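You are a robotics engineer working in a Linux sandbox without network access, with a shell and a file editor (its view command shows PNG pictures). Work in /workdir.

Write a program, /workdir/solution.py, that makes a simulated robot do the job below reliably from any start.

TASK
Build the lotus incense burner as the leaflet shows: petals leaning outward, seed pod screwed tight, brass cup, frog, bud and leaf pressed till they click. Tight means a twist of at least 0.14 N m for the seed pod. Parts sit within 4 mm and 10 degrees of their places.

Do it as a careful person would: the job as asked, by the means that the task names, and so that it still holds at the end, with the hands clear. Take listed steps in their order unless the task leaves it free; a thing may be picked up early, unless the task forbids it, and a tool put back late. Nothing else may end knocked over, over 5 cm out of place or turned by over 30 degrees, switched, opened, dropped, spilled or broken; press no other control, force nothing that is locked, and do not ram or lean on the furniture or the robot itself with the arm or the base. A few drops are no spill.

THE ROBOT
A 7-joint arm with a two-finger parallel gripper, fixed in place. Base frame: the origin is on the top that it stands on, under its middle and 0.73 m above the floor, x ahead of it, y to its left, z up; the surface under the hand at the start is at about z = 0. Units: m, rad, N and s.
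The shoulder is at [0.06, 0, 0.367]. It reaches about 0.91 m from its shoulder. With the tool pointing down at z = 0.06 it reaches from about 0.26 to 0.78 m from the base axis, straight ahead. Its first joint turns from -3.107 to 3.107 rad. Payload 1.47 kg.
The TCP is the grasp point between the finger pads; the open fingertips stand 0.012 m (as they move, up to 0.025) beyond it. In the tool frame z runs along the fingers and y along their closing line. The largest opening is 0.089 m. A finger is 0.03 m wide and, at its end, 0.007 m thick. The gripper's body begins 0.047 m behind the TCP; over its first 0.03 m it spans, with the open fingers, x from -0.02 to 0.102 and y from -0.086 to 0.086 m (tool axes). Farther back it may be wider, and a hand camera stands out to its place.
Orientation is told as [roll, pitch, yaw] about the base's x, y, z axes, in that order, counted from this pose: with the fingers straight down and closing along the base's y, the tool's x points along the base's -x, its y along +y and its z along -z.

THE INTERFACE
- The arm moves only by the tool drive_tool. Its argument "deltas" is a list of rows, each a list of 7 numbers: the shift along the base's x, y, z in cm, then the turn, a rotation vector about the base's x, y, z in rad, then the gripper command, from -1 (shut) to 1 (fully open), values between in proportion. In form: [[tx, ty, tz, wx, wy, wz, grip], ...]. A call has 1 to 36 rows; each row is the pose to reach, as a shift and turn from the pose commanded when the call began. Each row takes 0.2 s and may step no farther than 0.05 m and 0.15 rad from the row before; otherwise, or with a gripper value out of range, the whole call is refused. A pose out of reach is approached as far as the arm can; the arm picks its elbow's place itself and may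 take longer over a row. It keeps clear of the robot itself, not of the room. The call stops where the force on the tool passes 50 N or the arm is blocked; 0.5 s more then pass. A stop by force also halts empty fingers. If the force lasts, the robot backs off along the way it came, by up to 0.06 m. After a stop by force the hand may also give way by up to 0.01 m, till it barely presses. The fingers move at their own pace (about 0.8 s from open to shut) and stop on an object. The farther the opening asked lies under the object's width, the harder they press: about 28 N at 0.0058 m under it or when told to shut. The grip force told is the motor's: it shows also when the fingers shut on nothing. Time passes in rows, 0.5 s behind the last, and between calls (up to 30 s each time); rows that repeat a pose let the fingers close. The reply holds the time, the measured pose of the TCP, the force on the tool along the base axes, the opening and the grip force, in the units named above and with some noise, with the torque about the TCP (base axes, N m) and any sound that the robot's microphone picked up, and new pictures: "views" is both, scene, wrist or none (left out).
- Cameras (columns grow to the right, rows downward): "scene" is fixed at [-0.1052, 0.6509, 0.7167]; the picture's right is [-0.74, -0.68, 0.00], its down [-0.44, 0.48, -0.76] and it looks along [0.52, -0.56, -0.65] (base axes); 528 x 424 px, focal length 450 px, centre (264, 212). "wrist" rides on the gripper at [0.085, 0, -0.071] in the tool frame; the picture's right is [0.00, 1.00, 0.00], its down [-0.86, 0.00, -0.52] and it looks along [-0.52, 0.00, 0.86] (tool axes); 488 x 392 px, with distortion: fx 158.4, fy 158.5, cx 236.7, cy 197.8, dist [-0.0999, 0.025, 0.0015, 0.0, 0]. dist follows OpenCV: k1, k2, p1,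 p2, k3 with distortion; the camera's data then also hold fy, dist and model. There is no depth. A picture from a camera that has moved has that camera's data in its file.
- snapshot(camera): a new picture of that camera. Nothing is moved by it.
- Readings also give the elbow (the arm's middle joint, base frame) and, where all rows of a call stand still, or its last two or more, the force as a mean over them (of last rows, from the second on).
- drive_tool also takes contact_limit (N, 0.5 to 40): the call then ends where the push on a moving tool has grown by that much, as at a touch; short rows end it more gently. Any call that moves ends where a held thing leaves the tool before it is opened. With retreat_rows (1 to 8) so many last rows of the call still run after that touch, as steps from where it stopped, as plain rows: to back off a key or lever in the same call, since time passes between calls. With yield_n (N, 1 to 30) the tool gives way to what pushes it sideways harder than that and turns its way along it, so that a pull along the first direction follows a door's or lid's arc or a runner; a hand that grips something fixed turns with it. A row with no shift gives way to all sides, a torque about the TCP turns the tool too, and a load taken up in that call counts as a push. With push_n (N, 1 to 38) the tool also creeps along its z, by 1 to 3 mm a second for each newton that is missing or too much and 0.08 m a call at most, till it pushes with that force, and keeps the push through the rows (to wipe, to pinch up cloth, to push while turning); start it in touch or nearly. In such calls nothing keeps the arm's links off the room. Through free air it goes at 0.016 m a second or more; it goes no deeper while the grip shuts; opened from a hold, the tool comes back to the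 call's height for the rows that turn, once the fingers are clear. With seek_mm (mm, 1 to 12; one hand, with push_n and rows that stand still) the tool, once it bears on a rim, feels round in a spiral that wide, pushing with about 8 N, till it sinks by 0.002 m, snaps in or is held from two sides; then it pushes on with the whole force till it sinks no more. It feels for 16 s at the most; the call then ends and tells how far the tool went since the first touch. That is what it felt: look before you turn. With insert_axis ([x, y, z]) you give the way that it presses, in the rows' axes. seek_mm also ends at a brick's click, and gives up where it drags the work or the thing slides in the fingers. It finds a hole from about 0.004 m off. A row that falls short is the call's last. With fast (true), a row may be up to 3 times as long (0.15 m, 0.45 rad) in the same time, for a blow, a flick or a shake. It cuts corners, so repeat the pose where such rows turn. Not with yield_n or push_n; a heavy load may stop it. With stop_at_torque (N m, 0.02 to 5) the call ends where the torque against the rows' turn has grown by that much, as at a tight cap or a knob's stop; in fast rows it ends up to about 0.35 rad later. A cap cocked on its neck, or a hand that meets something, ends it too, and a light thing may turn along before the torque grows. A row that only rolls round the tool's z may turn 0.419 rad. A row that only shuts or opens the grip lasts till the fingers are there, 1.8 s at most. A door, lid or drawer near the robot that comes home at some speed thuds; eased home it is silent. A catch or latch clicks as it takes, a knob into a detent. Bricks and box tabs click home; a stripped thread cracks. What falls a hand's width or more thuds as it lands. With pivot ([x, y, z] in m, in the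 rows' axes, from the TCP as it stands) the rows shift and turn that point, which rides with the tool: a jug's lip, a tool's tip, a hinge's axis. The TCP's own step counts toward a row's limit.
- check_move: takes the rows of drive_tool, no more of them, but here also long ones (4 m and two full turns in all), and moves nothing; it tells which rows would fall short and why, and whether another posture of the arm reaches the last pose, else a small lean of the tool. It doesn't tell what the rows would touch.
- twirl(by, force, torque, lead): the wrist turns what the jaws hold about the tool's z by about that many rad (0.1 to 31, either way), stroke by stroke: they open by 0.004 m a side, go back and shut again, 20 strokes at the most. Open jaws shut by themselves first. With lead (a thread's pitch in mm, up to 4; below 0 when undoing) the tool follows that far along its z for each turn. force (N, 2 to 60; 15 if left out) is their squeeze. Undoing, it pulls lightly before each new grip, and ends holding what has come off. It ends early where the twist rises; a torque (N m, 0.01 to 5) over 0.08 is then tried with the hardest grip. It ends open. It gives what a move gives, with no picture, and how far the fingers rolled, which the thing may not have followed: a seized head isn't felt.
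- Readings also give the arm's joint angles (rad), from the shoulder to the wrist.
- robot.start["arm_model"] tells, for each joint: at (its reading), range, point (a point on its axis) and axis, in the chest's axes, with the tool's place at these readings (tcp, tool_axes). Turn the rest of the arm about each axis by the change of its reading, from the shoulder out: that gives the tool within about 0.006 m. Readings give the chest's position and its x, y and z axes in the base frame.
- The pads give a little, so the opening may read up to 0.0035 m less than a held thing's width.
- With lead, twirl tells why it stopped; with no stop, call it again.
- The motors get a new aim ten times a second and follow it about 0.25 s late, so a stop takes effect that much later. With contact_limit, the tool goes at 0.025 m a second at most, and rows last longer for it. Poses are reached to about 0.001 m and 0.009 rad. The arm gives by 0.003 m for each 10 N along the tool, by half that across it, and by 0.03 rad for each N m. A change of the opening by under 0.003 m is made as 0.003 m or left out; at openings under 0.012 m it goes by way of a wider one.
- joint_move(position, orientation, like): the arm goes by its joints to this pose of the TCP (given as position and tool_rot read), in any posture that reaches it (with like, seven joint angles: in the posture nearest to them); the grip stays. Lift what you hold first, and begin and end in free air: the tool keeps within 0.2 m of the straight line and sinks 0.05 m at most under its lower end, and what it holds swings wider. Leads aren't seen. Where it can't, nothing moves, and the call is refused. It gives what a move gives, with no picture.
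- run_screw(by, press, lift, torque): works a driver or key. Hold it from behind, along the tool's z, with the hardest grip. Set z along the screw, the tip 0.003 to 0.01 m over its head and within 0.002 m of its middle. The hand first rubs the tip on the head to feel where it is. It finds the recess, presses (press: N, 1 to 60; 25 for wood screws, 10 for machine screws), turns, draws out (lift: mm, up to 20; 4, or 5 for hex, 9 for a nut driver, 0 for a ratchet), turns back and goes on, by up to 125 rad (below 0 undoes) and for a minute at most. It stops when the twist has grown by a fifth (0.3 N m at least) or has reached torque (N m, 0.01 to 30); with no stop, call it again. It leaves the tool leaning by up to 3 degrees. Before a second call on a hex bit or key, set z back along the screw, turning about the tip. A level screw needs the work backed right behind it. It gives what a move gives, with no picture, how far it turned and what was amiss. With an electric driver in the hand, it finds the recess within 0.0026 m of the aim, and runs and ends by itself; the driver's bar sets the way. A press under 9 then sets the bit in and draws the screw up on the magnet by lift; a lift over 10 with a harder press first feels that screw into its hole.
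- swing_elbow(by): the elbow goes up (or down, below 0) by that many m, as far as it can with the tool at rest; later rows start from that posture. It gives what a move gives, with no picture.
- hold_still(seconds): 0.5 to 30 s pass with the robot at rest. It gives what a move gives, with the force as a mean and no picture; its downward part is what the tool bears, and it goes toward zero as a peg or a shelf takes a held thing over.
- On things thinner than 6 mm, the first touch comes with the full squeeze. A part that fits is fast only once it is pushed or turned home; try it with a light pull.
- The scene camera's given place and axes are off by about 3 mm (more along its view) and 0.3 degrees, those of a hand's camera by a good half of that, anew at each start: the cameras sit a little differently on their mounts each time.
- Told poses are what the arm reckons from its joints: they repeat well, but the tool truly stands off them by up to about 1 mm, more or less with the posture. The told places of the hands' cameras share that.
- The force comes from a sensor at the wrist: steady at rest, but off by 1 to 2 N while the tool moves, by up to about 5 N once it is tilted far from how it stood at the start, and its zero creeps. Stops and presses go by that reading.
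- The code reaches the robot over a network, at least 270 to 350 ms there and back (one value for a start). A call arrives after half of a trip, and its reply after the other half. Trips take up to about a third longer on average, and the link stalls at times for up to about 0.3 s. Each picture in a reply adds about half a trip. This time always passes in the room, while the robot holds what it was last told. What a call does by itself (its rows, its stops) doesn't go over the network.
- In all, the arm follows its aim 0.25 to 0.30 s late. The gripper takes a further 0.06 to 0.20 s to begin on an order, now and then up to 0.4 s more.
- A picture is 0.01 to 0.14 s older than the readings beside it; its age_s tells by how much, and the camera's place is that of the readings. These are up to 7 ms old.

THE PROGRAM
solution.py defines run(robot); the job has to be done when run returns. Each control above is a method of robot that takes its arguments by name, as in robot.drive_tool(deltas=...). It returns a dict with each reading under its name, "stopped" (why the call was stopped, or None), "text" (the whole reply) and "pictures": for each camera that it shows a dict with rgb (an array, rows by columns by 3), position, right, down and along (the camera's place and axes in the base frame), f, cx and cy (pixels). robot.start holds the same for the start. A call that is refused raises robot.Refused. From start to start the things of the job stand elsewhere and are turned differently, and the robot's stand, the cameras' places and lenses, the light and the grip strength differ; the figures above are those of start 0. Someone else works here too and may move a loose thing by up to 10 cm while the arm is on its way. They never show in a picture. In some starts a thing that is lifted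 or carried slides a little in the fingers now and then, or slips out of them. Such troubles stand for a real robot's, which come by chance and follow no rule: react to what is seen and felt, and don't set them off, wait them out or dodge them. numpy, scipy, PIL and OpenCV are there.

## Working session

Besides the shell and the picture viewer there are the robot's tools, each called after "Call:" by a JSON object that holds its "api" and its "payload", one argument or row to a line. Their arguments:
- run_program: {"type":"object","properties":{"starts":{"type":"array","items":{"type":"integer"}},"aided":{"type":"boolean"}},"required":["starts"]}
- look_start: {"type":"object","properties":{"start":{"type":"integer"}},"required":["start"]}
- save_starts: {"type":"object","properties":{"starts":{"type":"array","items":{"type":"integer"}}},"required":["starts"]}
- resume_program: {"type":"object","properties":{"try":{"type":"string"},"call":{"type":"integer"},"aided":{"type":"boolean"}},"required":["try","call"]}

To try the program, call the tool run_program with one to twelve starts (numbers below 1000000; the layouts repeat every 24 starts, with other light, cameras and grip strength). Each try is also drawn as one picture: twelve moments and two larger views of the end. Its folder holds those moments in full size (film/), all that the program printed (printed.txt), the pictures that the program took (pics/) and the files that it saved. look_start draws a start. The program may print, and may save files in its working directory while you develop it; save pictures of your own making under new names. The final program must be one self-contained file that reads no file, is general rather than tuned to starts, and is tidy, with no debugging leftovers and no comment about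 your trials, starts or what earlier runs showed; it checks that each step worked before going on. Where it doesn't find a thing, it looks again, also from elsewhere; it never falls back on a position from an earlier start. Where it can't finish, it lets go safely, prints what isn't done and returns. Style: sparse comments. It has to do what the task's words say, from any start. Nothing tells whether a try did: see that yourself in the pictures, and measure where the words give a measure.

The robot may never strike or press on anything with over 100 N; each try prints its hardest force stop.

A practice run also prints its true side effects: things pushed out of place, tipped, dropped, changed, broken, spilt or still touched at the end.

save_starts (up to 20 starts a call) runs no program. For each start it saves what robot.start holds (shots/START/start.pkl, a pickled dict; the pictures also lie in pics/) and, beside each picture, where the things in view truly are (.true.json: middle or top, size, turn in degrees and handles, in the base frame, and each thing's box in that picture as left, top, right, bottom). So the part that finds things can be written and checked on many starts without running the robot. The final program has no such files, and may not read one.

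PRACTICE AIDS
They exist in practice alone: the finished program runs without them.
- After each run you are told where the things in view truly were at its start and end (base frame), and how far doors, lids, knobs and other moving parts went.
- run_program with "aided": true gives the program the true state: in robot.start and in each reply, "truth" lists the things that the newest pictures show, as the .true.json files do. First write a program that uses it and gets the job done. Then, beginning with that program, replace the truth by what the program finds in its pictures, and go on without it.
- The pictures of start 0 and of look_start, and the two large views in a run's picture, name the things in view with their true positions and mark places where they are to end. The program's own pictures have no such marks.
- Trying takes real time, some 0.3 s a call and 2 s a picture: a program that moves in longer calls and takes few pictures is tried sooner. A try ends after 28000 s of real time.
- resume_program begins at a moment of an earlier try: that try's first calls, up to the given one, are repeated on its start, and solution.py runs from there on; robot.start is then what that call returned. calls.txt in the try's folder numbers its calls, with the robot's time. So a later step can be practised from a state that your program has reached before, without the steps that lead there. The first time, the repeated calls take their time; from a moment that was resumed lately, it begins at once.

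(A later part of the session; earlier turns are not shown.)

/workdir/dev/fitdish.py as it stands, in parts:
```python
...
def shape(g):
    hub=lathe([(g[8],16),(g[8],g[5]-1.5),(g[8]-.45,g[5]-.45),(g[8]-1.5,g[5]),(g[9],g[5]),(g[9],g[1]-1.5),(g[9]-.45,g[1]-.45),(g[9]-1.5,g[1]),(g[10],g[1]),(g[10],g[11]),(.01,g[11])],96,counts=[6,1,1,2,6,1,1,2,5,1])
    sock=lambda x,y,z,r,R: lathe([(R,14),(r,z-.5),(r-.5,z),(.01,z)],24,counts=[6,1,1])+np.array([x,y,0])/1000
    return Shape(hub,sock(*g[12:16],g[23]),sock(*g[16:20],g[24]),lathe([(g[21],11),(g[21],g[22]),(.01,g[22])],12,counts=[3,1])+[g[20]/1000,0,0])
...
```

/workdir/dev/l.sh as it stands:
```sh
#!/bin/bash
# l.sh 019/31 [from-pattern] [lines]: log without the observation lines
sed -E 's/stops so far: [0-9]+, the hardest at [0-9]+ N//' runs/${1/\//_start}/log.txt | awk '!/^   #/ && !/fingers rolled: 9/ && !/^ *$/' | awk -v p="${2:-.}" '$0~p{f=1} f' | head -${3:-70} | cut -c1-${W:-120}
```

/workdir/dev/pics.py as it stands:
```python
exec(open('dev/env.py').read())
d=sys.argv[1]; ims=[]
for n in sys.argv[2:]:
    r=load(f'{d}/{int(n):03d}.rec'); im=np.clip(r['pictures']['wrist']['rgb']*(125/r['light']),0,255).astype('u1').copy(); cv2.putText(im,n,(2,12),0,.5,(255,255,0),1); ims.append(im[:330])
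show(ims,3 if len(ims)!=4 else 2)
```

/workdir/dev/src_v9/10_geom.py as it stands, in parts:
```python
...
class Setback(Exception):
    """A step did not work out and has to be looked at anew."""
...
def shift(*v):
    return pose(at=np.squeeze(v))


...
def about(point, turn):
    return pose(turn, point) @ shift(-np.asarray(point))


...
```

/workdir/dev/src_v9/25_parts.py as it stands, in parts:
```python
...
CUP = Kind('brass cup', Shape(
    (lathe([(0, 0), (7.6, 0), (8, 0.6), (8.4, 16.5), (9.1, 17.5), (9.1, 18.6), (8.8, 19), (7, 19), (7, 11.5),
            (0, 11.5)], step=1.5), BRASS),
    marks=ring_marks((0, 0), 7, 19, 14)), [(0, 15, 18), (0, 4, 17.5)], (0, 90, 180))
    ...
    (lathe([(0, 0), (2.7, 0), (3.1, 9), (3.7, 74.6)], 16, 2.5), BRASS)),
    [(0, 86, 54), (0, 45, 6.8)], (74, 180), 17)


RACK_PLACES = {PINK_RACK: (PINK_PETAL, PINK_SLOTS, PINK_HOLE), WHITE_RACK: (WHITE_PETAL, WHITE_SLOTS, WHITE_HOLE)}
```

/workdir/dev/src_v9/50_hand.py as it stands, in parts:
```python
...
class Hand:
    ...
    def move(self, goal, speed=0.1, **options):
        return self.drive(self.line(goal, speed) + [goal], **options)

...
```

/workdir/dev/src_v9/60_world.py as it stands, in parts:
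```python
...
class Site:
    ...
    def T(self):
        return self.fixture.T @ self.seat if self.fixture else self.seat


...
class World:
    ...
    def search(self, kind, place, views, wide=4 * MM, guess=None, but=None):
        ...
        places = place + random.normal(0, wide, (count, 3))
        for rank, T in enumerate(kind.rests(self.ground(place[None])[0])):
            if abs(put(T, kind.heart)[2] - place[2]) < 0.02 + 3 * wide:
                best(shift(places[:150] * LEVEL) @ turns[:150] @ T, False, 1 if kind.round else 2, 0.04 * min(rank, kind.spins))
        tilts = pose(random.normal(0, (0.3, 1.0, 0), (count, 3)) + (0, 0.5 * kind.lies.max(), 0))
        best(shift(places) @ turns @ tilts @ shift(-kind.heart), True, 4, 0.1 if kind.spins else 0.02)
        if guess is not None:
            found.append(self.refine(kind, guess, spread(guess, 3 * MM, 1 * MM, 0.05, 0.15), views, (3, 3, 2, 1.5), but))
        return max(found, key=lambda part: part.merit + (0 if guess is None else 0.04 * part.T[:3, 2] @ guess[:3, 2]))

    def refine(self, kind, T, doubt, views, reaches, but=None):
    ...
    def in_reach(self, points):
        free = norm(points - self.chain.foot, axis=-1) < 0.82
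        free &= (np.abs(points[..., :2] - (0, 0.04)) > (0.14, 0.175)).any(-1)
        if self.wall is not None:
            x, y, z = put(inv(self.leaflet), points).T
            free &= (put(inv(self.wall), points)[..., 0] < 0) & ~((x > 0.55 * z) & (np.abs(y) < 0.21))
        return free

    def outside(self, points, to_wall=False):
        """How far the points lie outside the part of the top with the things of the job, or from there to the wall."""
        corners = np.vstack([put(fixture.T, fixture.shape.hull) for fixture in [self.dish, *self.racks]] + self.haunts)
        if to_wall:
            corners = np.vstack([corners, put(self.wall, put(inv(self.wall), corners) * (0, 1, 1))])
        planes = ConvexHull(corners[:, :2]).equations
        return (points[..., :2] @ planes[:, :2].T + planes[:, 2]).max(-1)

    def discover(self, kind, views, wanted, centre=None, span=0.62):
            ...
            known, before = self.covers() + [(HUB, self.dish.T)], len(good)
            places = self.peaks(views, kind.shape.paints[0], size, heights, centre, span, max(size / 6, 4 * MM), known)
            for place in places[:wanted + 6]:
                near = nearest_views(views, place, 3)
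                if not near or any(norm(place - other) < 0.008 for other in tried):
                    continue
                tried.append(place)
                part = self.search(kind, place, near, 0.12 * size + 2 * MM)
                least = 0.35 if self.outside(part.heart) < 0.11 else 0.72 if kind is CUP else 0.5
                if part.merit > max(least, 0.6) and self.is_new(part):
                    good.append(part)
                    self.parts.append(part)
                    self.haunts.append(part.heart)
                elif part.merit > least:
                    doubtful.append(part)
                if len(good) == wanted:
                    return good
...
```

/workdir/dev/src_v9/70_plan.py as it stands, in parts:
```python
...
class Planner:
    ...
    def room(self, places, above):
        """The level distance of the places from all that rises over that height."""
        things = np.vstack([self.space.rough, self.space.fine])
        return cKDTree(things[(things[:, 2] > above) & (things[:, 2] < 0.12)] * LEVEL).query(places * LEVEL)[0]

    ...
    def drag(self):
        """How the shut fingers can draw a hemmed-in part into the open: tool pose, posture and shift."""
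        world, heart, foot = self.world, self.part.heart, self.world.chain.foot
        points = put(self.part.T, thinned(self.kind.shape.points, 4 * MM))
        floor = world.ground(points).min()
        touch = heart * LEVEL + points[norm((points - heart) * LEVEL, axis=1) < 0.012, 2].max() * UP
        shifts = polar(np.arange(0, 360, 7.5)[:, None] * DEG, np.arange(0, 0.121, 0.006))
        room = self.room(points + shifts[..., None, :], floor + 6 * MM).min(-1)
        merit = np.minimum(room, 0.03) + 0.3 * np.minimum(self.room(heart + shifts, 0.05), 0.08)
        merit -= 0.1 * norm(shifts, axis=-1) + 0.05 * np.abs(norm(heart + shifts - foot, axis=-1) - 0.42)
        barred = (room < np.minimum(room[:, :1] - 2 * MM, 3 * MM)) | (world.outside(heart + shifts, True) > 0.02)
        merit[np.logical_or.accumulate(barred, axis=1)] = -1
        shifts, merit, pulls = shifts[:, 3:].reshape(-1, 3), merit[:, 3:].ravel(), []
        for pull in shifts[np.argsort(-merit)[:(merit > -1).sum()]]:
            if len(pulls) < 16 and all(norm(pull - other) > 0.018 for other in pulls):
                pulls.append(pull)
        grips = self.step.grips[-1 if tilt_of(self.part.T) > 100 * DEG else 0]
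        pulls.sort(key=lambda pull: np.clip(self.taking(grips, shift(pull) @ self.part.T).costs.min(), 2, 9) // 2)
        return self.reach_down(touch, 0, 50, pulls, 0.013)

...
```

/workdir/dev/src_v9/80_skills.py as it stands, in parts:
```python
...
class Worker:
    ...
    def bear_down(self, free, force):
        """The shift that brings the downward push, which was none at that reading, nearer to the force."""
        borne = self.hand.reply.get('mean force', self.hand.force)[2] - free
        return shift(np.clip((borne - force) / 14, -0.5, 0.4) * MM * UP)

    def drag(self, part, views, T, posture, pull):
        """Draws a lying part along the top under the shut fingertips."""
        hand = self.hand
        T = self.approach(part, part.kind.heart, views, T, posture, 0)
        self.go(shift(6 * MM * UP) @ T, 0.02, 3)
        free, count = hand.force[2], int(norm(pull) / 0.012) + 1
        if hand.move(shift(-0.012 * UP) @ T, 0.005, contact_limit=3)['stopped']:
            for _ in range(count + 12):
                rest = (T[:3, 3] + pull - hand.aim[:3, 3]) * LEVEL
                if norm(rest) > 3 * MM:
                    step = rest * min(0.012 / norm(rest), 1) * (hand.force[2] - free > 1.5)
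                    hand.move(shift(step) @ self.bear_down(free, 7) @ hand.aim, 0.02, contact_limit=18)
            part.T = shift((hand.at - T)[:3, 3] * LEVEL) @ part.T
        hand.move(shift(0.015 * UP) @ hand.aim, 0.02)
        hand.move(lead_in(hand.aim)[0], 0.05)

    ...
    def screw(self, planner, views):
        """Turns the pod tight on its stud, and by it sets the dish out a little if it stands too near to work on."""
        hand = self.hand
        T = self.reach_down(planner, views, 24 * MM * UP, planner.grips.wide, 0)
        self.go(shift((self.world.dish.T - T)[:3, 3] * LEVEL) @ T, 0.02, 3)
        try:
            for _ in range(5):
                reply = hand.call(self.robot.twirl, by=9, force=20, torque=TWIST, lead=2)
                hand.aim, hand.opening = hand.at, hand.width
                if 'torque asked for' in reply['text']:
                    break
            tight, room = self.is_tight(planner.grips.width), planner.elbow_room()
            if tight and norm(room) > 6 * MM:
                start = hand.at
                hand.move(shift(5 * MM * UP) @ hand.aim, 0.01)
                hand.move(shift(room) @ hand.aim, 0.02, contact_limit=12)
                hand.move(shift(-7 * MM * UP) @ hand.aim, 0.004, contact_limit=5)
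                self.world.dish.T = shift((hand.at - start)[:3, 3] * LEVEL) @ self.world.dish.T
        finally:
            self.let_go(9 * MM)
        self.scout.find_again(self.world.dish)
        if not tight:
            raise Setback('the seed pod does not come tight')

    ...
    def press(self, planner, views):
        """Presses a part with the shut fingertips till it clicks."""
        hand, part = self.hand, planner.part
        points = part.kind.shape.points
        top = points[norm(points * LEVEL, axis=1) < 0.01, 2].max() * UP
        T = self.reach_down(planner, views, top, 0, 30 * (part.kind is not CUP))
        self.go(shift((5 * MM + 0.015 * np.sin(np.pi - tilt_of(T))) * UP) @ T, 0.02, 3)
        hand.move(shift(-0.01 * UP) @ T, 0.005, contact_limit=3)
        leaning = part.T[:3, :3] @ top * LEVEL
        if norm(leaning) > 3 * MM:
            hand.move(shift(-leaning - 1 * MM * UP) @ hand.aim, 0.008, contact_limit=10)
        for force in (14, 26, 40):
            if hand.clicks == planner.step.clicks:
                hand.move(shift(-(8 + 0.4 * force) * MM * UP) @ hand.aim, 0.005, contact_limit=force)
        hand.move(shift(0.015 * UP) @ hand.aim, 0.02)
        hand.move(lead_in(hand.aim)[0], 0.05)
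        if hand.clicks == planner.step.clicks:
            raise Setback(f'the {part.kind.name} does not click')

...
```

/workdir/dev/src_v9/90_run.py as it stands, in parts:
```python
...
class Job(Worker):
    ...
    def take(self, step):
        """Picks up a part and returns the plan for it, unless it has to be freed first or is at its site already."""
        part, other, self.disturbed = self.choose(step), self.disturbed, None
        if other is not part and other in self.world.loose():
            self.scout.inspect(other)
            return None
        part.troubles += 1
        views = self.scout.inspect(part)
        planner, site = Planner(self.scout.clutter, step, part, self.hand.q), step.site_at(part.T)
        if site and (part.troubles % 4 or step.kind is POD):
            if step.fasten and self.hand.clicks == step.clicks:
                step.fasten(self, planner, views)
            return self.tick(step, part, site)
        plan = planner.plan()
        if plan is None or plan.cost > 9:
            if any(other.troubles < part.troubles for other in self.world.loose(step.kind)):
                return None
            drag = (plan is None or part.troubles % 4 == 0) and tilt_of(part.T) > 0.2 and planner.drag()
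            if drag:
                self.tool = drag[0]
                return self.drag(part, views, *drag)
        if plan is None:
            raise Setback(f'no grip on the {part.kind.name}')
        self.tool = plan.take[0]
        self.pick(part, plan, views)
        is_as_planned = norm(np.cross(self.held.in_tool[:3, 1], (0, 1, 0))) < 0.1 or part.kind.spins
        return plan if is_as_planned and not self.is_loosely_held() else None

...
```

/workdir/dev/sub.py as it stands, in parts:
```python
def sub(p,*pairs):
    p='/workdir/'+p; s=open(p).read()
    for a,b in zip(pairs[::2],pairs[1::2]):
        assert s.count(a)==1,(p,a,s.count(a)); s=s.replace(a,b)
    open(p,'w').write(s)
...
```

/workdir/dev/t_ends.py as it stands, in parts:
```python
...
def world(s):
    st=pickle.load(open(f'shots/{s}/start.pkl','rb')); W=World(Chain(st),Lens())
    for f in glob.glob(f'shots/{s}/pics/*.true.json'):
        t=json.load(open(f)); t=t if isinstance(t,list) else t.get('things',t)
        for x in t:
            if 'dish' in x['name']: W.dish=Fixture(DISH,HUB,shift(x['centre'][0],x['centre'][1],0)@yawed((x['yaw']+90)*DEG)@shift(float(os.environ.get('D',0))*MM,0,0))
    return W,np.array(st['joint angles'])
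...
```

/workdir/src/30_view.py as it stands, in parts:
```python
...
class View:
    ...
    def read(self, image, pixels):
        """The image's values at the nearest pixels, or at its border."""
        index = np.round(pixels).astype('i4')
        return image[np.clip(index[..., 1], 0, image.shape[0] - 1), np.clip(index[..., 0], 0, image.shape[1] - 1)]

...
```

```bash
cd /workdir; cat > /tmp/ed1.py <<'EOF'
exec(open('dev/sub.py').read())
sub('src/25_parts.py',"""    [(0, 86, 54), (0, 45, 6.8)], (74, 180), 17)


RACK_PLACES""","""    [(0, 86, 54), (0, 45, 6.8)], (74, 180), 17)
CUP_REVERSED = about(CUP.shape.centre, (np.pi, 0, 0))
RACK_PLACES""")
sub('src/60_world.py',"""        return max(found, key=lambda part: part.merit + (0 if guess is None else 0.04 * part.T[:3, 2] @ guess[:3, 2]))
""","""        part = max(found, key=lambda part: part.merit + (0 if guess is None else 0.04 * part.T[:3, 2] @ guess[:3, 2]))
        # The cup looks much the same either way up; whether it clicks tells the two apart.
        if kind is CUP and part.T[:3, 2] @ (UP if guess is None else guess[:3, 2]) < -0.7:
            part.T = part.T @ CUP_REVERSED
        return part
""",
"""                least = 0.35 if""","""                if not self.in_reach(part.heart):
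                    continue
                least = 0.35 if""",
'''    def outside(self, points, to_wall=False):
        """How far the points lie outside the part of the top with the things of the job, or from there to the wall."""
''','''    def outside(self, points, widened=False):
        """How far the points lie outside the things of the job, or outside their strip between robot and wall."""
''',
"""        if to_wall:
            corners = np.vstack([corners, put(self.wall, put(inv(self.wall), corners) * (0, 1, 1))])
""","""        if widened:
            on_wall, foot = put(inv(self.wall), corners) * (0, 1, 1), put(inv(self.wall), self.chain.foot) * (1, 0, 0)
            corners = np.vstack([corners, put(self.wall, on_wall), put(self.wall, on_wall + foot)])
""")
sub('src/80_skills.py',"""        if hand.clicks == planner.step.clicks:
            raise Setback(f'the {part.kind.name} does not click')
""","""        if hand.clicks == planner.step.clicks:
            if part.kind is CUP and part.troubles > 1:
                part.T, part.left_at = part.T @ CUP_REVERSED, None
            raise Setback(f'the {part.kind.name} does not click')
""",
"""                hand.move(shift(5 * MM * UP) @ hand.aim, 0.01)
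                hand.move(shift(room) @ hand.aim, 0.02, contact_limit=12)
                hand.move(shift(-7 * MM * UP) @ hand.aim, 0.004, contact_limit=5)
""","""                hand.move(shift(0.012 * UP) @ hand.aim, 0.01)
                hand.move(shift(room) @ hand.aim, 0.02, contact_limit=12)
                hand.move(shift(-0.012 * UP) @ hand.aim, 0.004, contact_limit=12)
""",
"""                    hand.move(shift(step) @ self.bear_down(free, 7) @ hand.aim, 0.02, contact_limit=18)
""","""                    hand.move(shift(step) @ self.bear_down(free, force) @ hand.aim, 0.02, contact_limit=18)
""",
"""        free, count = hand.force[2], int(norm(pull) / 0.012) + 1
""","""        free, count, force = hand.force[2], int(norm(pull) / 0.012) + 1, min(6 + part.troubles, 13)
""")
sub('src/90_run.py',"""        if plan is None:
            raise Setback(f'no grip on the {part.kind.name}')
""","""        if plan is None:
            if part.merit < 0.6 and part.troubles > 1:
                self.world.parts.remove(part)
            raise Setback(f'no grip on the {part.kind.name}')
""")
EOF
python /tmp/ed1.py; export OMP_NUM_THREADS=1; cat dev/t_survey.py; cat dev/t_turn.py; timeout 500 python dev/t_survey.py 036/93 | tail -20
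```

```text
exec(open('dev/env.py').read())
# replays the survey's computation on recorded views
for d in sys.argv[1:]:
    d='runs/'+d.replace('/','_start'); W0,V,_=surveyed(d); K0=state(d)[1]; t0=time.time()
    lens=W0.lens; lens.board=None; W=World(W0.chain,lens); W.dish=W0.dish
    W.find_leaflet(V); W.racks=W.find_racks(V)
    for kind,count in ((POD,1),(BUD,1),(LEAF,1),(FROG,1),(PINK_PETAL,5),(WHITE_PETAL,5),(CUP,1),(CONE,1)):
        W.discover(kind,V,count)
        for v in V: v.cache.clear()
    K=Clutter(W); K.carve(V)
    print(d,len(V),'leaflet',gap(W.leaflet,W0.leaflet),len(W.racks),'clutter',len(K.points),len(K0.points),f'{time.time()-t0:.0f}s')
    print('  ',' '.join(p.kind.name[:2]+f'{p.merit*100:.0f}({min(norm(p.heart-o.heart) for o in W0.parts)*1000:.0f})' for p in W.parts))
    show([heightmap(W0,K0.points),heightmap(W,K.points)],2,'s'+d[-2:])
exec(open('dev/env.py').read())
def desc(T): return f'{(T[:3,3]*1000).round()} t{tilt_of(T)/DEG:.0f} y{heading(T[:3,0])/DEG:.0f}'
ST={}
def go(run,tag,x,y,as_kind=None):
    d='runs/'+run.replace('/','_start'); W,K=state(d,tag); W.snags=[]
    p=min(W.parts,key=lambda p:norm(p.T[:2,3]-(x*MM,y*MM)))
    if as_kind: p.kind=as_kind; p.T=shift(p.heart*LEVEL)@yawed(heading(p.T[:3,1])-np.pi/2)@as_kind.resting(as_kind.lies[1])
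    st=Step(W.dish,0,*[r for r in STEPS if r[0] is p.kind][0]); print(run,p.kind.name,desc(p.T))
    for k in range(4):
        t0=time.time(); P=Planner(K,st,p,W.q); pl=P.plan()
        if pl is None:
            dr=P.drag(); print('  drag',dr and ((dr[2]*1000).round(),round(180-tilt_of(dr[0])/DEG)),round(time.time()-t0))
            if not dr: return
            p.T=shift(dr[2])@p.T; continue
        L=inv(pl.site.T)@pl.leave[0]
        print(f'  {pl.cost:.1f}','spot' if pl.site.fixture is None else 'fix',desc(pl.site.T),'lean',round(180-tilt_of(pl.take[0])/DEG),round(180-tilt_of(pl.leave[0])/DEG),'camup' if pl.take[0][2,0]>0 else 'camdown','tab'*int(pl.grips.hold[2]<0),(put(inv(L),pl.grips.hold)*1000).round(),round(time.time()-t0),flush=True)
        if pl.site.fixture: return
        S=pl.site.T; down=abs(tilt_of(S)+p.kind.lies[1])<.02 and S[2,0]>0
        p.T=shift(put(S,p.kind.heart)*LEVEL)@yawed(heading(S[:3,1])-np.pi/2)@p.kind.resting(p.kind.lies[int(down)],W.ground(S[None,:3,3])[0])
if __name__=='__main__':
    a=sys.argv[1:]; go(a[0],a[1],float(a[2]),float(a[3]),WHITE_PETAL if len(a)>4 else None)
runs/036_start93 13 leaflet (np.float64(3.669247965822267e-05), np.float64(0.000394502887934448)) 2 clutter 23447 25242 19s
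   se90(0) bu81(0) le87(0) fr75(0) pi88(0) pi90(0) pi90(0) pi83(0) pi77(0) wh77(0) wh91(0) wh89(0) wh84(0) wh55(6) br81(0) in82(0)
```

```bash
cd /workdir; W=130 dev/l.sh 036/90 . 400 | grep -v -E "confirm|held|seated|grow" | tail -62; ls runs/036_start90/*.state | tail -12
```

```text
    press 3 226.5,586.7,11.8 F 0,-2,-0
#370 c1345 t2641 white petal 249,571,10 t51 y145 m0.84 v2
! no plan 0s
! drag -18,0,0
    press 3 226.9,586.7,11.7 F 1,-2,-0
#374 c1368 t2680 white petal 249,572,10 t52 y142 m0.89 v2
! no plan 0s
! drag -18,0,0
    press 3 225.6,587.8,12.0 F 1,-2,-0
#378 c1391 t2720 white petal 239,572,10 t50 y147 m0.71 v2
! no plan 0s
! drag None
! #377 c1391 advance no grip on the white petal
#380 c1398 t2735 white petal 239,572,10 t51 y145 m0.63 v2
! no plan 0s
! drag None
! #379 c1398 advance no grip on the white petal
#382 c1406 t2753 white petal 239,572,10 t51 y146 m0.52 v2
! no plan 0s
! drag None
! #381 c1406 advance no grip on the white petal
#384 c1415 t2771 white petal 239,572,11 t52 y145 m0.77 v2
! no plan 0s
! drag None
! #383 c1415 advance no grip on the white petal
#386 c1423 t2786 white petal 239,572,11 t52 y146 m0.82 v2
! no plan 0s
! drag None
! #385 c1423 advance no grip on the white petal
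#388 c1431 t2801 white petal 239,572,10 t50 y147 m0.91 v2
! no plan 0s
! drag None
! #387 c1431 advance no grip on the white petal
#390 c1437 t2814 white petal 240,572,10 t50 y149 m0.89 v2
! no plan 0s
! drag None
! #389 c1437 advance no grip on the white petal
#392 c1445 t2829 white petal 239,573,10 t50 y147 m0.51 v2
! no plan 0s
! drag 18,-2,0
    press 3 216.0,587.9,11.8 F 1,-2,-1
#396 c1467 t2871 white petal 257,568,10 t51 y145 m0.73 v2
! no plan 0s
! drag -104,-60,0
    press 3 234.7,582.7,11.8 F 1,-2,-1
! #399 forgot white petal 187,527,10 t51 y146
! #399 c1510 advance the white petal is not where it was
#402 c1518 t2957 white petal 256,573,10 t51 y153 m0.91 v2
! no plan 0s
! drag -36,5,0
    press 3 230.5,584.5,11.6 F 0,-2,-1
#406 c1544 t3002 white petal 233,575,10 t51 y153 m0.57 v2
! no plan 0s
! drag -18,0,0
    press 3 207.2,587.9,11.7 F 1,-2,-1
#410 c1568 t3043 white petal 224,575,10 t51 y154 m0.76 v2
! no plan 0s
! drag -17,-5,0
    press 3 200.7,590.8,11.1 F 1,-2,-1
#414 c1591 t3084 white petal 217,575,10 t51 y156 m0.89 v2
  plan 3.6 rack 227,519,20 t0 y0 lean 45 6 pad -7,-0,20  in 2s
end 3147.6 cpu 241 mem 336
runs/036_start90/384.state
runs/036_start90/386.state
runs/036_start90/388.state
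runs/036_start90/390.state
runs/036_start90/392.state
runs/036_start90/396.state
runs/036_start90/402.state
runs/036_start90/406.state
runs/036_start90/410.state
runs/036_start90/414.state
runs/036_start90/end.state
runs/036_start90/survey.state
```

```bash
cd /workdir; export OMP_NUM_THREADS=1; W=130 dev/l.sh 036/90 . 400 | grep -v -E "confirm|held|seated|grow" | tail -82 | head -22; python dev/pics.py runs/036_start90 368 369 412 413; for t in 370 384 396; do timeout 170 python dev/t_turn.py 036/90 $t 245 572; done
```

```text
! #351 c1251 advance no grip on the white petal
#354 c1258 t2485 white petal 235,572,10 t50 y145 m0.88 v2
! no plan 0s
! drag None
! #353 c1258 advance no grip on the white petal
#356 c1266 t2500 white petal 236,572,10 t50 y147 m0.89 v2
! no plan 0s
! drag None
! #355 c1266 advance no grip on the white petal
#358 c1274 t2516 white petal 235,572,10 t51 y146 m0.75 v2
! no plan 0s
! drag 18,0,0
    press 3 212.9,587.0,12.0 F 0,-3,-0
#362 c1300 t2562 white petal 252,570,11 t52 y145 m0.54 v2
! no plan 0s
! drag -18,2,0
    press 3 229.9,585.5,11.9 F 1,-2,-0
#366 c1325 t2605 white petal 249,572,10 t51 y146 m0.58 v2
! no plan 0s
! drag -18,0,0
    press 3 226.5,586.7,11.8 F 0,-2,-0
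#370 c1345 t2641 white petal 249,571,10 t51 y145 m0.84 v2
036/90 white petal [249. 571.  10.] t51 y145
  drag (array([-83.,  11.,   0.]), 30) 3
  2.7 fix [227. 519.  20.] t0 y-180 lean 27 24 camup  [-7.  0. 18.] 3
036/90 white petal [239. 572.  11.] t52 y145
  drag (array([-77.,  10.,   0.]), 30) 3
  2.6 fix [302. 482.  20.] t0 y-180 lean 28 24 camup  [-7. -0. 18.] 4
036/90 white petal [257. 568.  10.] t51 y145
  drag (array([-104.,  -60.,    0.]), 30) 3
  2.9 fix [302. 482.  20.] t0 y-180 lean 3 54 camup  [-4.  0. 16.] 4
```

View /workdir/view/a.png

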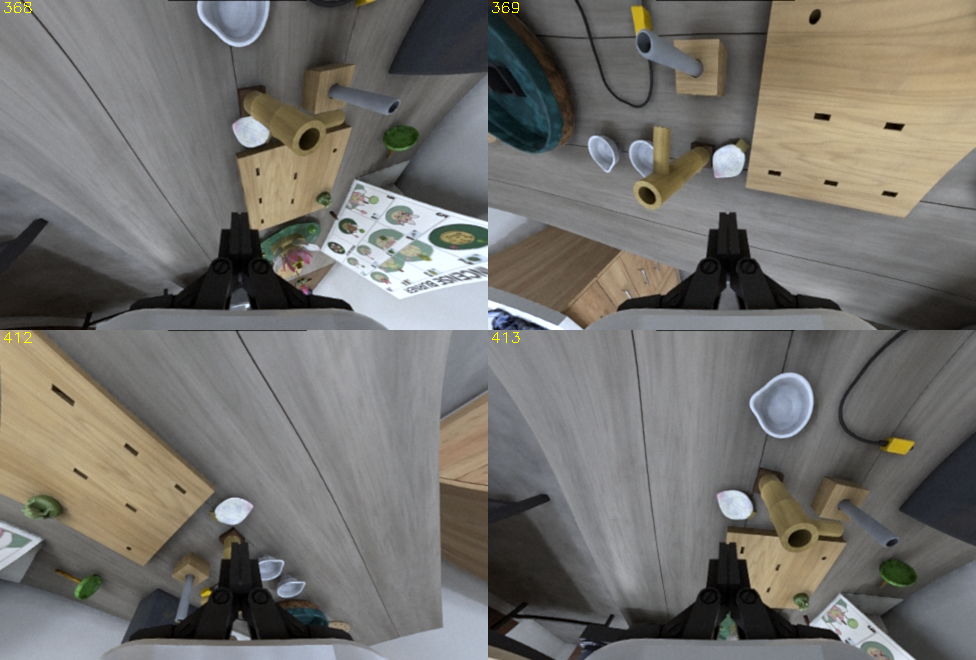

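```bash
cd /workdir; export OMP_NUM_THREADS=1; cat > /tmp/ed2.py <<'EOF'
exec(open('dev/sub.py').read())
sub('src/70_plan.py',"""        room = self.room(points + shifts[..., None, :], floor + 6 * MM).min(-1)
        merit = np.minimum(room, 0.03) + 0.3""","""        room = self.room(points + shifts[..., None, :], floor + 6 * MM)
        touching = (room < 3 * MM).mean(-1)
        merit = np.minimum(room.min(-1), 0.03) + 0.3""",
"""        barred = (room < np.minimum(room[:, :1] - 2 * MM, 3 * MM)) | (world""","""        barred = (touching > touching[:, :1] + 0.02) | (world""")
EOF
python /tmp/ed2.py; for t in 354 384 392 396; do timeout 170 python dev/t_turn.py 036/90 $t 245 572; done; python dev/lint.py 2>&1 | grep -v "unused local" | head -30; grep -l "! drag" runs/03[16]*/log.txt
```

```text
036/90 white petal [235. 572.  10.] t50 y145
  drag (array([-71.,   9.,   0.]), 30) 3
  2.8 fix [302. 482.  20.] t0 y-180 lean 26 24 camup  [-7. -0. 18.] 3
036/90 white petal [239. 572.  11.] t52 y145
  drag (array([-77.,  10.,   0.]), 30) 3
  2.6 fix [302. 482.  20.] t0 y-180 lean 28 24 camup  [-7. -0. 18.] 3
036/90 white petal [239. 573.  10.] t50 y147
  drag (array([-77.,  10.,   0.]), 30) 3
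  2.9 fix [302. 482.  20.] t0 y-180 lean 8 42 camdown  [ 4. -0. 16.] 3
036/90 white petal [257. 568.  10.] t51 y145
  drag (array([-102.,    0.,    0.]), 30) 3
  2.9 fix [302. 482.  20.] t0 y-180 lean 3 54 camup  [-4.  0. 16.] 4
used once []
stored only set()
self-attrs never stored {'FAR', 'HIGH', 'LOW', 'STEP'}
long lines 11
runs/031_start79/log.txt
runs/031_start80/log.txt
runs/031_start81/log.txt
runs/031_start82/log.txt
runs/031_start83/log.txt
runs/031_start85/log.txt
runs/031_start86/log.txt
runs/036_start103/log.txt
runs/036_start104/log.txt
runs/036_start105/log.txt
runs/036_start88/log.txt
runs/036_start89/log.txt
runs/036_start90/log.txt
runs/036_start91/log.txt
runs/036_start93/log.txt
runs/036_start94/log.txt
```

```bash
cd /workdir; cat src/20_shapes.py src/30_view.py
```

```text
# ---------------------------------------------------------------- shapes (sizes given in mm)

def lathe(profile, sides=32, step=2.0, at=(0, 0)):
    """Mesh of rings from (radius, height) pairs that run from the bottom upward."""
    profile = np.array(profile, float)
    rings = np.vstack([profile[:1]] + [np.linspace(a, b, int(np.ceil(norm(b - a) / step)) + 1)[1:]
                                       for a, b in zip(profile, profile[1:])])
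    radius = np.maximum(rings[:, :1], 0.01) * (1 + (np.pi / sides) ** 2 / 3)
    return (polar(np.arange(sides) * 2 * np.pi / sides, radius, rings[:, 1:]) + (*at, 0)) * MM


def slab(thick, wide, low, high, counts=(3, 7, 7), bevel=0.4):
    x, y = thick / 2, wide / 2
    half = np.vstack([np.linspace((x, bevel - y), (x, y - bevel), counts[1] + 1),
                      np.linspace((x - bevel, y), (bevel - x, y), counts[0] + 1)])
    ring = np.vstack([half, -half])
    inset = ring * (1 - bevel / x, 1 - bevel / y)
    rings = [ring * 0.01, inset] + [ring] * (counts[2] + 1) + [inset, ring * 0.01]
    heights = np.r_[low, low, np.linspace(low + bevel, high - bevel, counts[2] + 1), high, high]
    return np.array([np.c_[r, np.full(len(r), z)] for r, z in zip(rings, heights)]) * MM


def egg(centre, radii, pitch=0.0):
    angles = np.linspace(0, np.pi, 11)
    ball = lathe(np.c_[np.sin(angles), -np.cos(angles)], 16)
    return put(shift(np.multiply(centre, MM)) @ pitched(pitch * DEG), ball * radii)


def blade(lean, length, bow, half_width, hollow, thick):
    """A petal's blade, from tables along its length; it leans toward +x."""
    s = np.r_[0, np.linspace(0, 1, 29), 1]
    stations = (0, 0.07, 0.2, 0.4, 0.6, 0.8, 0.93, 1)
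    bow, half_width, hollow, thick = (CubicSpline(stations, row)(s)[:, None]
                                      for row in (bow, half_width, hollow, thick))
    around, ends = (np.arange(28) + 0.5) * np.pi / 14, np.r_[0.02, np.ones(29), 0.02][:, None]
    across, side = np.sin(around) * ends, np.sign(np.cos(around)) * np.abs(np.cos(around)) ** 0.6 * ends
    along = length[0] + (length[1] - length[0]) * s[:, None] + 0 * across
    mesh = np.stack([bow - hollow * across ** 2 + thick / 2 * side, half_width * across, along], -1)
    return put(pitched(lean * DEG), mesh * MM)


def spots(faces, count):
    """An even choice of faces (middle, normal, area, paint), each standing for the area around it."""
    keys = np.hstack([faces[:, :3] / np.sqrt(faces[:, 6].sum()), 0.12 * faces[:, 3:6]])
    far, owner, chosen = np.full(len(faces), np.inf), np.zeros(len(faces), int), []
    for k in range(count):
        chosen.append(far.argmax())
        new = norm(keys - keys[chosen[-1]], axis=1)
        owner[new < far], far = k, np.minimum(far, new)
    area = np.bincount(owner, faces[:, 6], count)
    mean = np.stack([np.bincount(owner, faces[:, 6] * column, count) for column in faces[:, :6].T], 1)
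    return np.c_[mean / (area[:, None] + 1e-12), area / 2, faces[chosen, 7]]


class Shape:
    """Ring meshes, each with its paint; marks are the rims of holes in upward faces, with normals into the hole."""

    def __init__(self, *pieces, marks=None, lowest=-1.0, tint=None):
        self.lowest, self.paints = lowest, [paint for _, paint in pieces]
        self.meshes = [mesh for mesh, _ in pieces]
        edges, faces = [], []
        for mesh, paint in pieces:
            beside = np.roll(mesh, -1, 1)
            area = np.cross(beside[:-1] - mesh[1:], beside[1:] - mesh[:-1])
            normal = unit(area * 1e6)
            for a, b, left, right in ((mesh[1:-1], beside[1:-1], normal[:-1], normal[1:]),
                                      (mesh[:-1], mesh[1:], np.roll(normal, 1, 1), normal)):
                edges.append(np.stack([(a + b) / 2, b - a, left, right], -2).reshape(-1, 4, 3))
            middle = (mesh[:-1] + mesh[1:] + beside[:-1] + beside[1:]) / 4
            faces.append(np.dstack([middle, normal, norm(area, axis=-1), np.full(area.shape[:2], paint)]))
        self.middle, self.span, self.left, self.right = np.vstack(edges).transpose(1, 0, 2)
        self.spots = np.vstack([spots(f.reshape(-1, 8), 70 if i == 0 else 30) for i, f in enumerate(faces)])
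        self.spots[70:, 6] *= 2
        if tint:
            paint, low, high = tint
            self.spots[:70, 7][(self.spots[:70, 2] > low * MM) & (self.spots[:70, 2] < high * MM)] = paint
            self.paints.append(paint)
        self.points = thinned(np.vstack([mesh.reshape(-1, 3) for mesh in self.meshes]), 1.5 * MM)
        self.centre = (self.points.min(0) + self.points.max(0)) / 2
        self.hull = self.points[ConvexHull(self.points).vertices]
        self.size = norm(self.points - self.centre, axis=1).max()
        self.marks = np.zeros((0, 2, 3)) if marks is None else np.array(marks)

    def draw(self, view, T, mask, corner=0, zoom=1):
        for mesh in self.meshes:
            rings = np.round((view.pixels(put(T, mesh)) - corner) * zoom * 16).astype('i4')
            for i in range(len(rings) - 1):
                cv2.fillConvexPoly(mask, cv2.convexHull(rings[i:i + 2].reshape(-1, 2)), 1, shift=4)
        return mask

    def outline(self, view, T):
        """Points on the visible edges, their outward directions in the picture and their weights."""
        eye = put(inv(T), view.T[:3, 3])
        rays = unit(self.middle - eye)
        left, right = (self.left * rays).sum(1), (self.right * rays).sum(1)
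        i = np.flatnonzero((left * right < 0) & (self.middle[:, 2] > self.lowest))
        outward = unit(np.abs(right[i, None]) * self.left[i] + np.abs(left[i, None]) * self.right[i])
        along = unit(np.cross(rays[i], outward))
        length = np.abs((self.span[i] * along).sum(1))
        marks = self.marks[unit(eye - self.marks[:, 0])[:, 2] > 0.45]
        points, outward = np.vstack([self.middle[i], marks[:, 0]]), np.vstack([outward, marks[:, 1]])
        along, length = np.vstack([along, np.cross(UP, marks[:, 1])]), np.r_[length, np.full(len(marks), 3 * MM)]
        at, ahead, out = (view.pixels(put(T, points + 1e-4 * d)) for d in (0, along, outward))
        weight = length * norm(ahead - at, axis=1) * 1e4
        normal = unit((ahead - at)[:, ::-1] * (1, -1))
        normal *= np.sign((normal * (out - at)).sum(1))[:, None]
        keep = (weight > 0.1) & view.inside(at, 5)
        if keep.any():
            corner = at[keep].min(0) - 4
            size = ((at[keep].max(0) + 4 - corner) * 3).astype(int)
            mask = self.draw(view, T, np.zeros(size[::-1], 'u1'), corner, 3)
            beyond = np.clip(np.round((at + normal - corner) * 3).astype(int), 0, size - 1)
            keep[:len(i)] &= mask[beyond[:len(i), 1], beyond[:len(i), 0]] == 0
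        return points[keep], normal[keep], np.minimum(weight[keep], 2.5) / 2


# ---------------------------------------------------------------- seeing

class Lens:
    """What all pictures share: the camera's true seat, the colour of the light and the leaflet's board."""

    def __init__(self):
        self.correction = np.eye(4)
        self.light = np.ones(3)
        self.board = None


class View:
    def __init__(self, picture, lens, opening):
        self.lens, self.opening = lens, opening
        self.rgb = picture['rgb']
        self.told = frame(np.stack([picture[k] for k in ('right', 'down', 'along')], 1), picture['position'])
        self.focal = np.array([picture['f'], picture.get('fy', picture['f'])])
        self.centre = np.array([picture['cx'], picture['cy']])
        self.dist = np.array(picture.get('dist', np.zeros(5)), float)
        self.nudge = np.eye(4)
        self.cache = {}

    @property
    def T(self):
        return self.told @ self.lens.correction @ self.nudge

    def kept(self, name, make):
        if name not in self.cache:
            self.cache[name] = make()
        return self.cache[name]

    def project(self, local):
        k1, k2, p1, p2, _ = self.dist.tolist()
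        depth = np.maximum(local[..., 2], 1e-3)
        x, y = np.clip(local[..., 0] / depth, -3, 3), np.clip(local[..., 1] / depth, -3, 3)
        r2 = x * x + y * y
        gain = 1 + r2 * (k1 + k2 * r2) + 2 * (p1 * y + p2 * x)
        return np.stack([x * gain + p2 * r2, y * gain + p1 * r2], -1) * self.focal + self.centre

    def pixels(self, points):
        return self.project(put(inv(self.T), points))

    def rays(self, pixels):
        matrix = np.array([[self.focal[0], 0, self.centre[0]], [0, self.focal[1], self.centre[1]], [0, 0, 1]])
        flat = cv2.undistortPoints(np.array(pixels, float).reshape(-1, 1, 2), matrix, self.dist)[:, 0]
        return unit(np.c_[flat, np.ones(len(flat))]) @ self.T[:3, :3].T

    def inside(self, pixels, margin=0):
        return ((pixels >= margin) & (pixels <= np.array(self.rgb.shape[1::-1]) - 1 - margin)).all(-1)

    def read(self, image, pixels):
        """The image's values at the nearest pixels, or at its border."""
        index = np.round(pixels).astype('i4')
        return image[np.clip(index[..., 1], 0, image.shape[0] - 1), np.clip(index[..., 0], 0, image.shape[1] - 1)]

    def hand_mask(self):
        """Where the picture shows the hand, or ends."""
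        def make():
            mask = np.zeros(self.rgb.shape[:2], 'u1')
            to_camera = inv(CAMERA @ self.lens.correction)
            blocks = hand_blocks(self.opening, self.opening)[:5]
            for (x0, x1, y0, y1, z), back in zip(blocks, np.r_[blocks[1:4, 4] - 2 * MM, -0.075, -0.09]):
                for side in (1, -1):
                    corners = lattice((x0, x1), np.linspace(y0, y1, 4) * side, np.linspace(back, z, 4))
                    corners = self.project(put(to_camera, corners))
                    cv2.fillConvexPoly(mask, cv2.convexHull(np.round(corners).astype('i4')), 1)
            mask[:3], mask[:, 0], mask[:, -1], mask[int(0.79 * len(mask)):] = 1, 1, 1, 1
            return cv2.dilate(mask, np.ones((3, 3), 'u1')) > 0
        return self.kept('hand', make)

    def shows(self, points, pixels, margin=0.04):
        """Whether the points are clear of the hand and of the leaflet with its printed parts."""
        free = ~self.read(self.hand_mask(), pixels)
        if self.lens.board is not None:
            eye, local = put(inv(self.lens.board), self.T[:3, 3]), put(inv(self.lens.board), points)
            hit = eye + (local - eye) * (eye[0] / (eye[0] - local[..., :1] + 1e-9))
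            printed = (np.abs(hit[..., 1]) < 0.215) & (np.abs(hit[..., 2] - 0.153) < 0.152)
            free = free & ~(printed & (local[..., 0] * np.sign(eye[0]) < margin))
        return free

    def tones(self):
        """Per pixel two log colour ratios and the log brightness, all against the table top's."""
        def make():
            logs = np.log(cv2.GaussianBlur(self.rgb.astype('f4'), (0, 0), 0.6) / self.lens.light.astype('f4') + 0.08)
            red, blue, level = logs[..., 0] - logs[..., 1], logs[..., 2] - logs[..., 1], logs.mean(-1)
            plain = (np.hypot(red, blue) < 0.08) & (np.abs(level) < 0.7) & ~self.hand_mask()
            small = (slice(None, None, 4),) * 2
            weight, around = plain[small].astype('f4'), 0.08
            for _ in range(3):
                total = cv2.GaussianBlur(weight, (0, 0), 7) + 0.02
                around = (cv2.GaussianBlur(weight * level[small], (0, 0), 7) + 0.02 * np.mean(around)) / total
                weight = plain[small] / (1 + ((level[small] - around) / 0.12) ** 4)
            return np.dstack([red, blue, level - cv2.resize(around, level.shape[::-1])])
        return self.kept('tones', make)

    def paint(self, paint, blur=0.0):
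        """How much each pixel looks like that paint, from 0 to 1."""
        def make():
            if blur:
                return cv2.GaussianBlur(self.paint(paint), (0, 0), blur)
            red, blue, level = np.moveaxis(self.tones(), -1, 0)
            hue, slack, low, high, dim, bright = PAINTS[paint]
            strength = np.hypot(red, blue)
            off = np.abs((np.arctan2(blue, red) - hue * DEG + np.pi) % (2 * np.pi) - np.pi)
            misfit = np.square(np.maximum(off - slack * DEG, 0) * strength / (0.015 + 0.06 * strength)) * (slack < 90)
            misfit += np.square((strength - np.clip(strength, low, high)) / (0.02 + 0.18 * low))
            misfit += np.square((level - np.clip(level, dim, bright)) / 0.09)
            return np.exp(-0.5 * misfit).astype('f4')
        return self.kept((paint, blur), make)

    def edges(self, at, normal, reach):
        """Offset along each normal of the nearest clear edge, and how clear it is."""
        steps = np.arange(-reach - 2, reach + 2.01, 0.5)
        line, side = at[:, None] + steps[:, None] * normal[:, None], normal[:, None, ::-1] * (0.7, -0.7)
        image = self.kept('image', lambda: self.rgb.astype('f4') * np.float32(110 / self.lens.light))
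        profile = sum(cv2.remap(image, (line + s * side).astype('f4'), None, cv2.INTER_CUBIC,
                                borderMode=cv2.BORDER_REPLICATE) for s in (-1, 0, 1)) / 3
        slope, steps = profile[:, 2:] - profile[:, :-2], steps[2:-2]
        grey = slope.mean(-1, keepdims=True)
        strength = np.sqrt(grey[..., 0] ** 2 + 3 * ((slope - grey) ** 2).sum(-1))
        left, peak, right = strength[:, :-2], strength[:, 1:-1], strength[:, 2:]
        merit = (peak >= right) & (peak > left) & (np.abs(steps) <= reach)
        merit = merit * np.sqrt(peak) * np.minimum(peak / 8, 1) * np.exp(-0.6 * (steps / reach) ** 2)
        best = merit.argmax(1)
        left, peak, right = (a[np.arange(len(at)), best] for a in (left, peak, right))
        offset = steps[best] + 0.25 * (left - right) / np.minimum(left - 2 * peak + right, -1e-6)
        found = merit.max(1) > 0
        return offset * found, np.clip((peak - 2) / 12, 0, 1) * found


def twist(x):
    return pose(x[3:], x[:3])


def spread(T, slide, lift, tip, spin):
    """Covariance of a pose, in its own axes, from deviations along and about the level and upright axes."""
    axes = np.kron(np.eye(2), T[:3, :3])
    return axes.T @ np.diag(np.square([slide, slide, lift, tip, tip, spin])) @ axes


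def fit(shape, T, prior, views, reaches, covers=(), ground=None, slack=0.25 * MM, calibrate=False):
    """Fits a shape's edges to the views, past the covers (shape, pose) and above the ground.

    Each view may be nudged by the slack, and may show the shape swollen by a part of a pixel.
    Returns the pose, the length of the visible outline and the share of it that lies on edges.
    """
    if not views:
        return T, 0.0, 0.0
    size = 12 + 7 * len(views)
    lens, start, seat = views[0].lens, T, views[0].lens.correction
    stiffness = np.diag(1 / np.square(np.r_[np.ones(6), np.repeat((2 * MM, 0.004) if calibrate else (1e-7, 1e-7), 3),
                                            np.tile([slack] * 3 + [2.5 * slack] * 3 + [0.35], len(views))]))
    stiffness[:6, :6] = inv(prior)
    x, visible, support = np.zeros(size), 0.0, 0.0
    masks = [cover_masks(view, covers, put(T, shape.centre), shape.size) for view in views]
    for reach in reaches:
        rows, misses, weights, visible, support = [], [], [], 0.0, 0.0
        for k, (view, mask) in enumerate(zip(views, masks)):
            points, normal, length = shape.outline(view, T)
            world, first = put(T, points), 12 + 7 * k
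            at, depth = view.pixels(world), norm(world - view.T[:3, 3], axis=1)
            seen = view.shows(world, at) & (view.read(mask, at) > depth)
            if ground:
                seen &= ~sunk(world, ground)
            if seen.sum() < 4:
                continue
            points, normal, length, world, at = (a[seen] for a in (points, normal, length, world, at))
            miss, clear = view.edges(at + x[first + 6] * normal, normal, reach)
            pull = np.stack([((view.pixels(world + d) - at) * normal).sum(1) for d in np.eye(3) * 1e-5], 1) * 1e5
            row = np.zeros((len(at), size))
            own, held = pull @ T[:3, :3], pull @ view.T[:3, :3]
            row[:, :6] = np.hstack([own, np.cross(points, own)])
            row[:, 6:12] = -np.hstack([held, np.cross(put(inv(view.T), world), held)])
            row[:, first:first + 6], row[:, first + 6] = row[:, 6:12], 1
            rows.append(row), misses.append(miss), weights.append(length * clear)
            visible += length.sum()
        if not rows:
            break
        J, miss, weight, step = np.vstack(rows), np.concatenate(misses), np.concatenate(weights), np.zeros(size)
        for scale in np.maximum(reach * np.array([0.8, 0.4, 0.25, 0.25]), 0.35):
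            trust = weight / (1 + ((miss - J @ step) / scale) ** 2) ** 1.5 / 0.45 ** 2
            step = np.linalg.solve(J.T @ (trust[:, None] * J) + stiffness, J.T @ (trust * miss) - stiffness @ x)
        x += step
        support = (weight * np.exp(-((miss - J @ step) / 0.7) ** 2)).sum() / visible
        T, lens.correction = start @ twist(x[:6]), seat @ twist(x[6:12]) if calibrate else seat
        for view, nudge in zip(views, x[12:].reshape(-1, 7)):
            view.nudge = twist(nudge[:6])
    for view in views:
        view.nudge = np.eye(4)
    return T, visible, support


def drift(shape, A, B, view):
    """By how many pixels the shape's visible outline differs between two poses."""
    points, normal, length = shape.outline(view, A)
    at = view.pixels(put(A, points))
    moved = ((view.pixels(put(B, points)) - at) * normal).sum(1)
    weight = length * view.shows(put(A, points), at)
    return np.sqrt((weight * moved ** 2).sum() / (weight.sum() + 1e-9))


def sunk(points, ground):
    height = ground(points)
    return (height > 0) & (points[..., 2] < height + 1 * MM)


def cover_masks(view, covers, centre, size):
    """Per pixel the distance from which on something is hidden by the covers."""
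    depth, eye = np.full(view.rgb.shape[:2], 9.0, 'f4'), view.T[:3, 3]
    for shape, T in covers:
        middle = put(T, shape.centre)
        if norm(np.cross(middle - eye, unit(centre - eye))) < shape.size + size:
            mask = cv2.dilate(shape.draw(view, T, np.zeros(depth.shape, 'u1')), np.ones((5, 5), 'u1')) > 0
            depth[mask] = np.minimum(depth[mask], norm(middle - eye) - 0.3 * shape.size)
    return depth


def likeness(shape, poses, views, blur, ground=None):
    """For each pose the seen area that has the shape's paints less that which has not, and the seen area."""
    points, normals, area, paints = shape.spots[:, :3], shape.spots[:, 3:6], shape.spots[:, 6], shape.spots[:, 7]
    area = area / area.sum()
    if ground:
        area = area * ~sunk(put(poses, points), ground)
    score, total = np.zeros(len(poses)), np.full(len(poses), 1e-6)
    for view in views:
        T = (inv(view.T) @ poses).astype('f4')
        local = put(T, points)
        facing = -(normals @ np.swapaxes(T[:, :3, :3], 1, 2) * unit(local)).sum(-1)
        at = view.project(local)
        weight = area * np.maximum(facing, 0) * ~view.read(view.hand_mask(), at) / len(views)
        for paint in set(shape.paints):
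            i = paints == paint
            score += (weight[:, i] * (1.5 * view.read(view.paint(paint, blur), at[:, i]) - 0.5)).sum(1)
        total += weight.sum(1)
    return score, total


def drawn(view, things):
    mask = np.zeros(view.rgb.shape[:2], 'u1')
    for shape, T in things:
        if put(inv(view.T) @ T, shape.centre)[2] > 0.04:
            shape.draw(view, T, mask)
    return mask


def halo(shape, T, view, covers):
    """How much of the shape's main paint lies just outside its outline."""
    points, normal, length = shape.outline(view, T)
    at = view.pixels(put(T, points)) + 2.5 * normal
    length = length * (view.read(cover_masks(view, covers, put(T, shape.centre), shape.size), at) > 8)
    outside = view.read(drawn(view, [(shape, T)]), at) == 0
    return (length * outside * view.read(view.paint(shape.paints[0]), at)).sum() / (length.sum() + 1e-9)


def climb(merit, poses, pivot, steps, random, keep=24):
    """Improves the best of the poses by random steps (shift, turn) about their pivot; the best come first."""
    values = merit(poses, 0)
    for stage, (slide, turn) in enumerate(steps):
        order = np.argsort(-values)[:max(keep, 3 * keep >> stage)]
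        poses, count = poses[order], len(order)
        moves = pose(random.normal(size=(count, 14, 3)) * turn, random.normal(size=(count, 14, 3)) * slide)
        moves[:, 0] = np.eye(4)
        centres = pose(at=put(poses, [pivot]))
        tries = centres @ moves @ inv(centres) @ poses[:, None]
        values = merit(tries.reshape(-1, 4, 4), stage / len(steps)).reshape(count, -1)
        poses, values = tries[np.arange(count), values.argmax(1)], values.max(1)
    return poses[np.argsort(-values)]


def nearest_views(views, point, count):
    """The nearest views that show the point, from different sides."""
    views = [v for v in views if v.shows(point, v.pixels(point)) and v.inside(v.pixels(point), 12)]
    chosen = []
    for view in sorted(views, key=lambda v: norm(v.T[:3, 3] - point)):
        if all(unit(view.T[:3, 3] - point) @ unit(v.T[:3, 3] - point) < 0.985 for v in chosen):
            chosen.append(view)
    return chosen[:count]


def votes(views, paint, points, size, known=()):
    """How well the views agree on a patch of that paint and about that size at the points, known things aside."""
    score, total = np.zeros(len(points)), np.zeros(len(points))
    for view in views:
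        at, far = view.pixels(points), norm(points - view.T[:3, 3], axis=1)
        taken = drawn(view, [(shape, T) for shape, T in known if paint in shape.paints])
        image = view.paint(paint) * (1 - cv2.dilate(taken, np.ones((3, 3), 'u1')))
        blur = max(0.25 * size * view.focal[0] / (view.T[2, 3] + 0.05), 0.6)
        patch = cv2.GaussianBlur(image, (0, 0), blur) - cv2.GaussianBlur(image, (0, 0), 4 * blur)
        weight = view.shows(points, at) * np.minimum(0.4 / far, 1.2) ** 3
        score += weight * view.read(patch, at)
        total += weight
    return score / (total + 0.6)


def table_colour(views):
    """The colour of the top, as the commonest dull colour in the views."""
    colours = np.vstack([view.rgb[4:220:3, ::3].reshape(-1, 3) for view in views]) + 1.0
    ratios = np.log(colours[:, ::2] / colours[:, 1:2])
    mode = np.median(ratios, 0)
    for _ in range(8):
        near = norm(ratios - mode, axis=1) < 0.06
        mode = np.median(ratios[near], 0)
    return np.median(colours[near, 1]) * np.exp([mode[0], 0, mode[1]])
```

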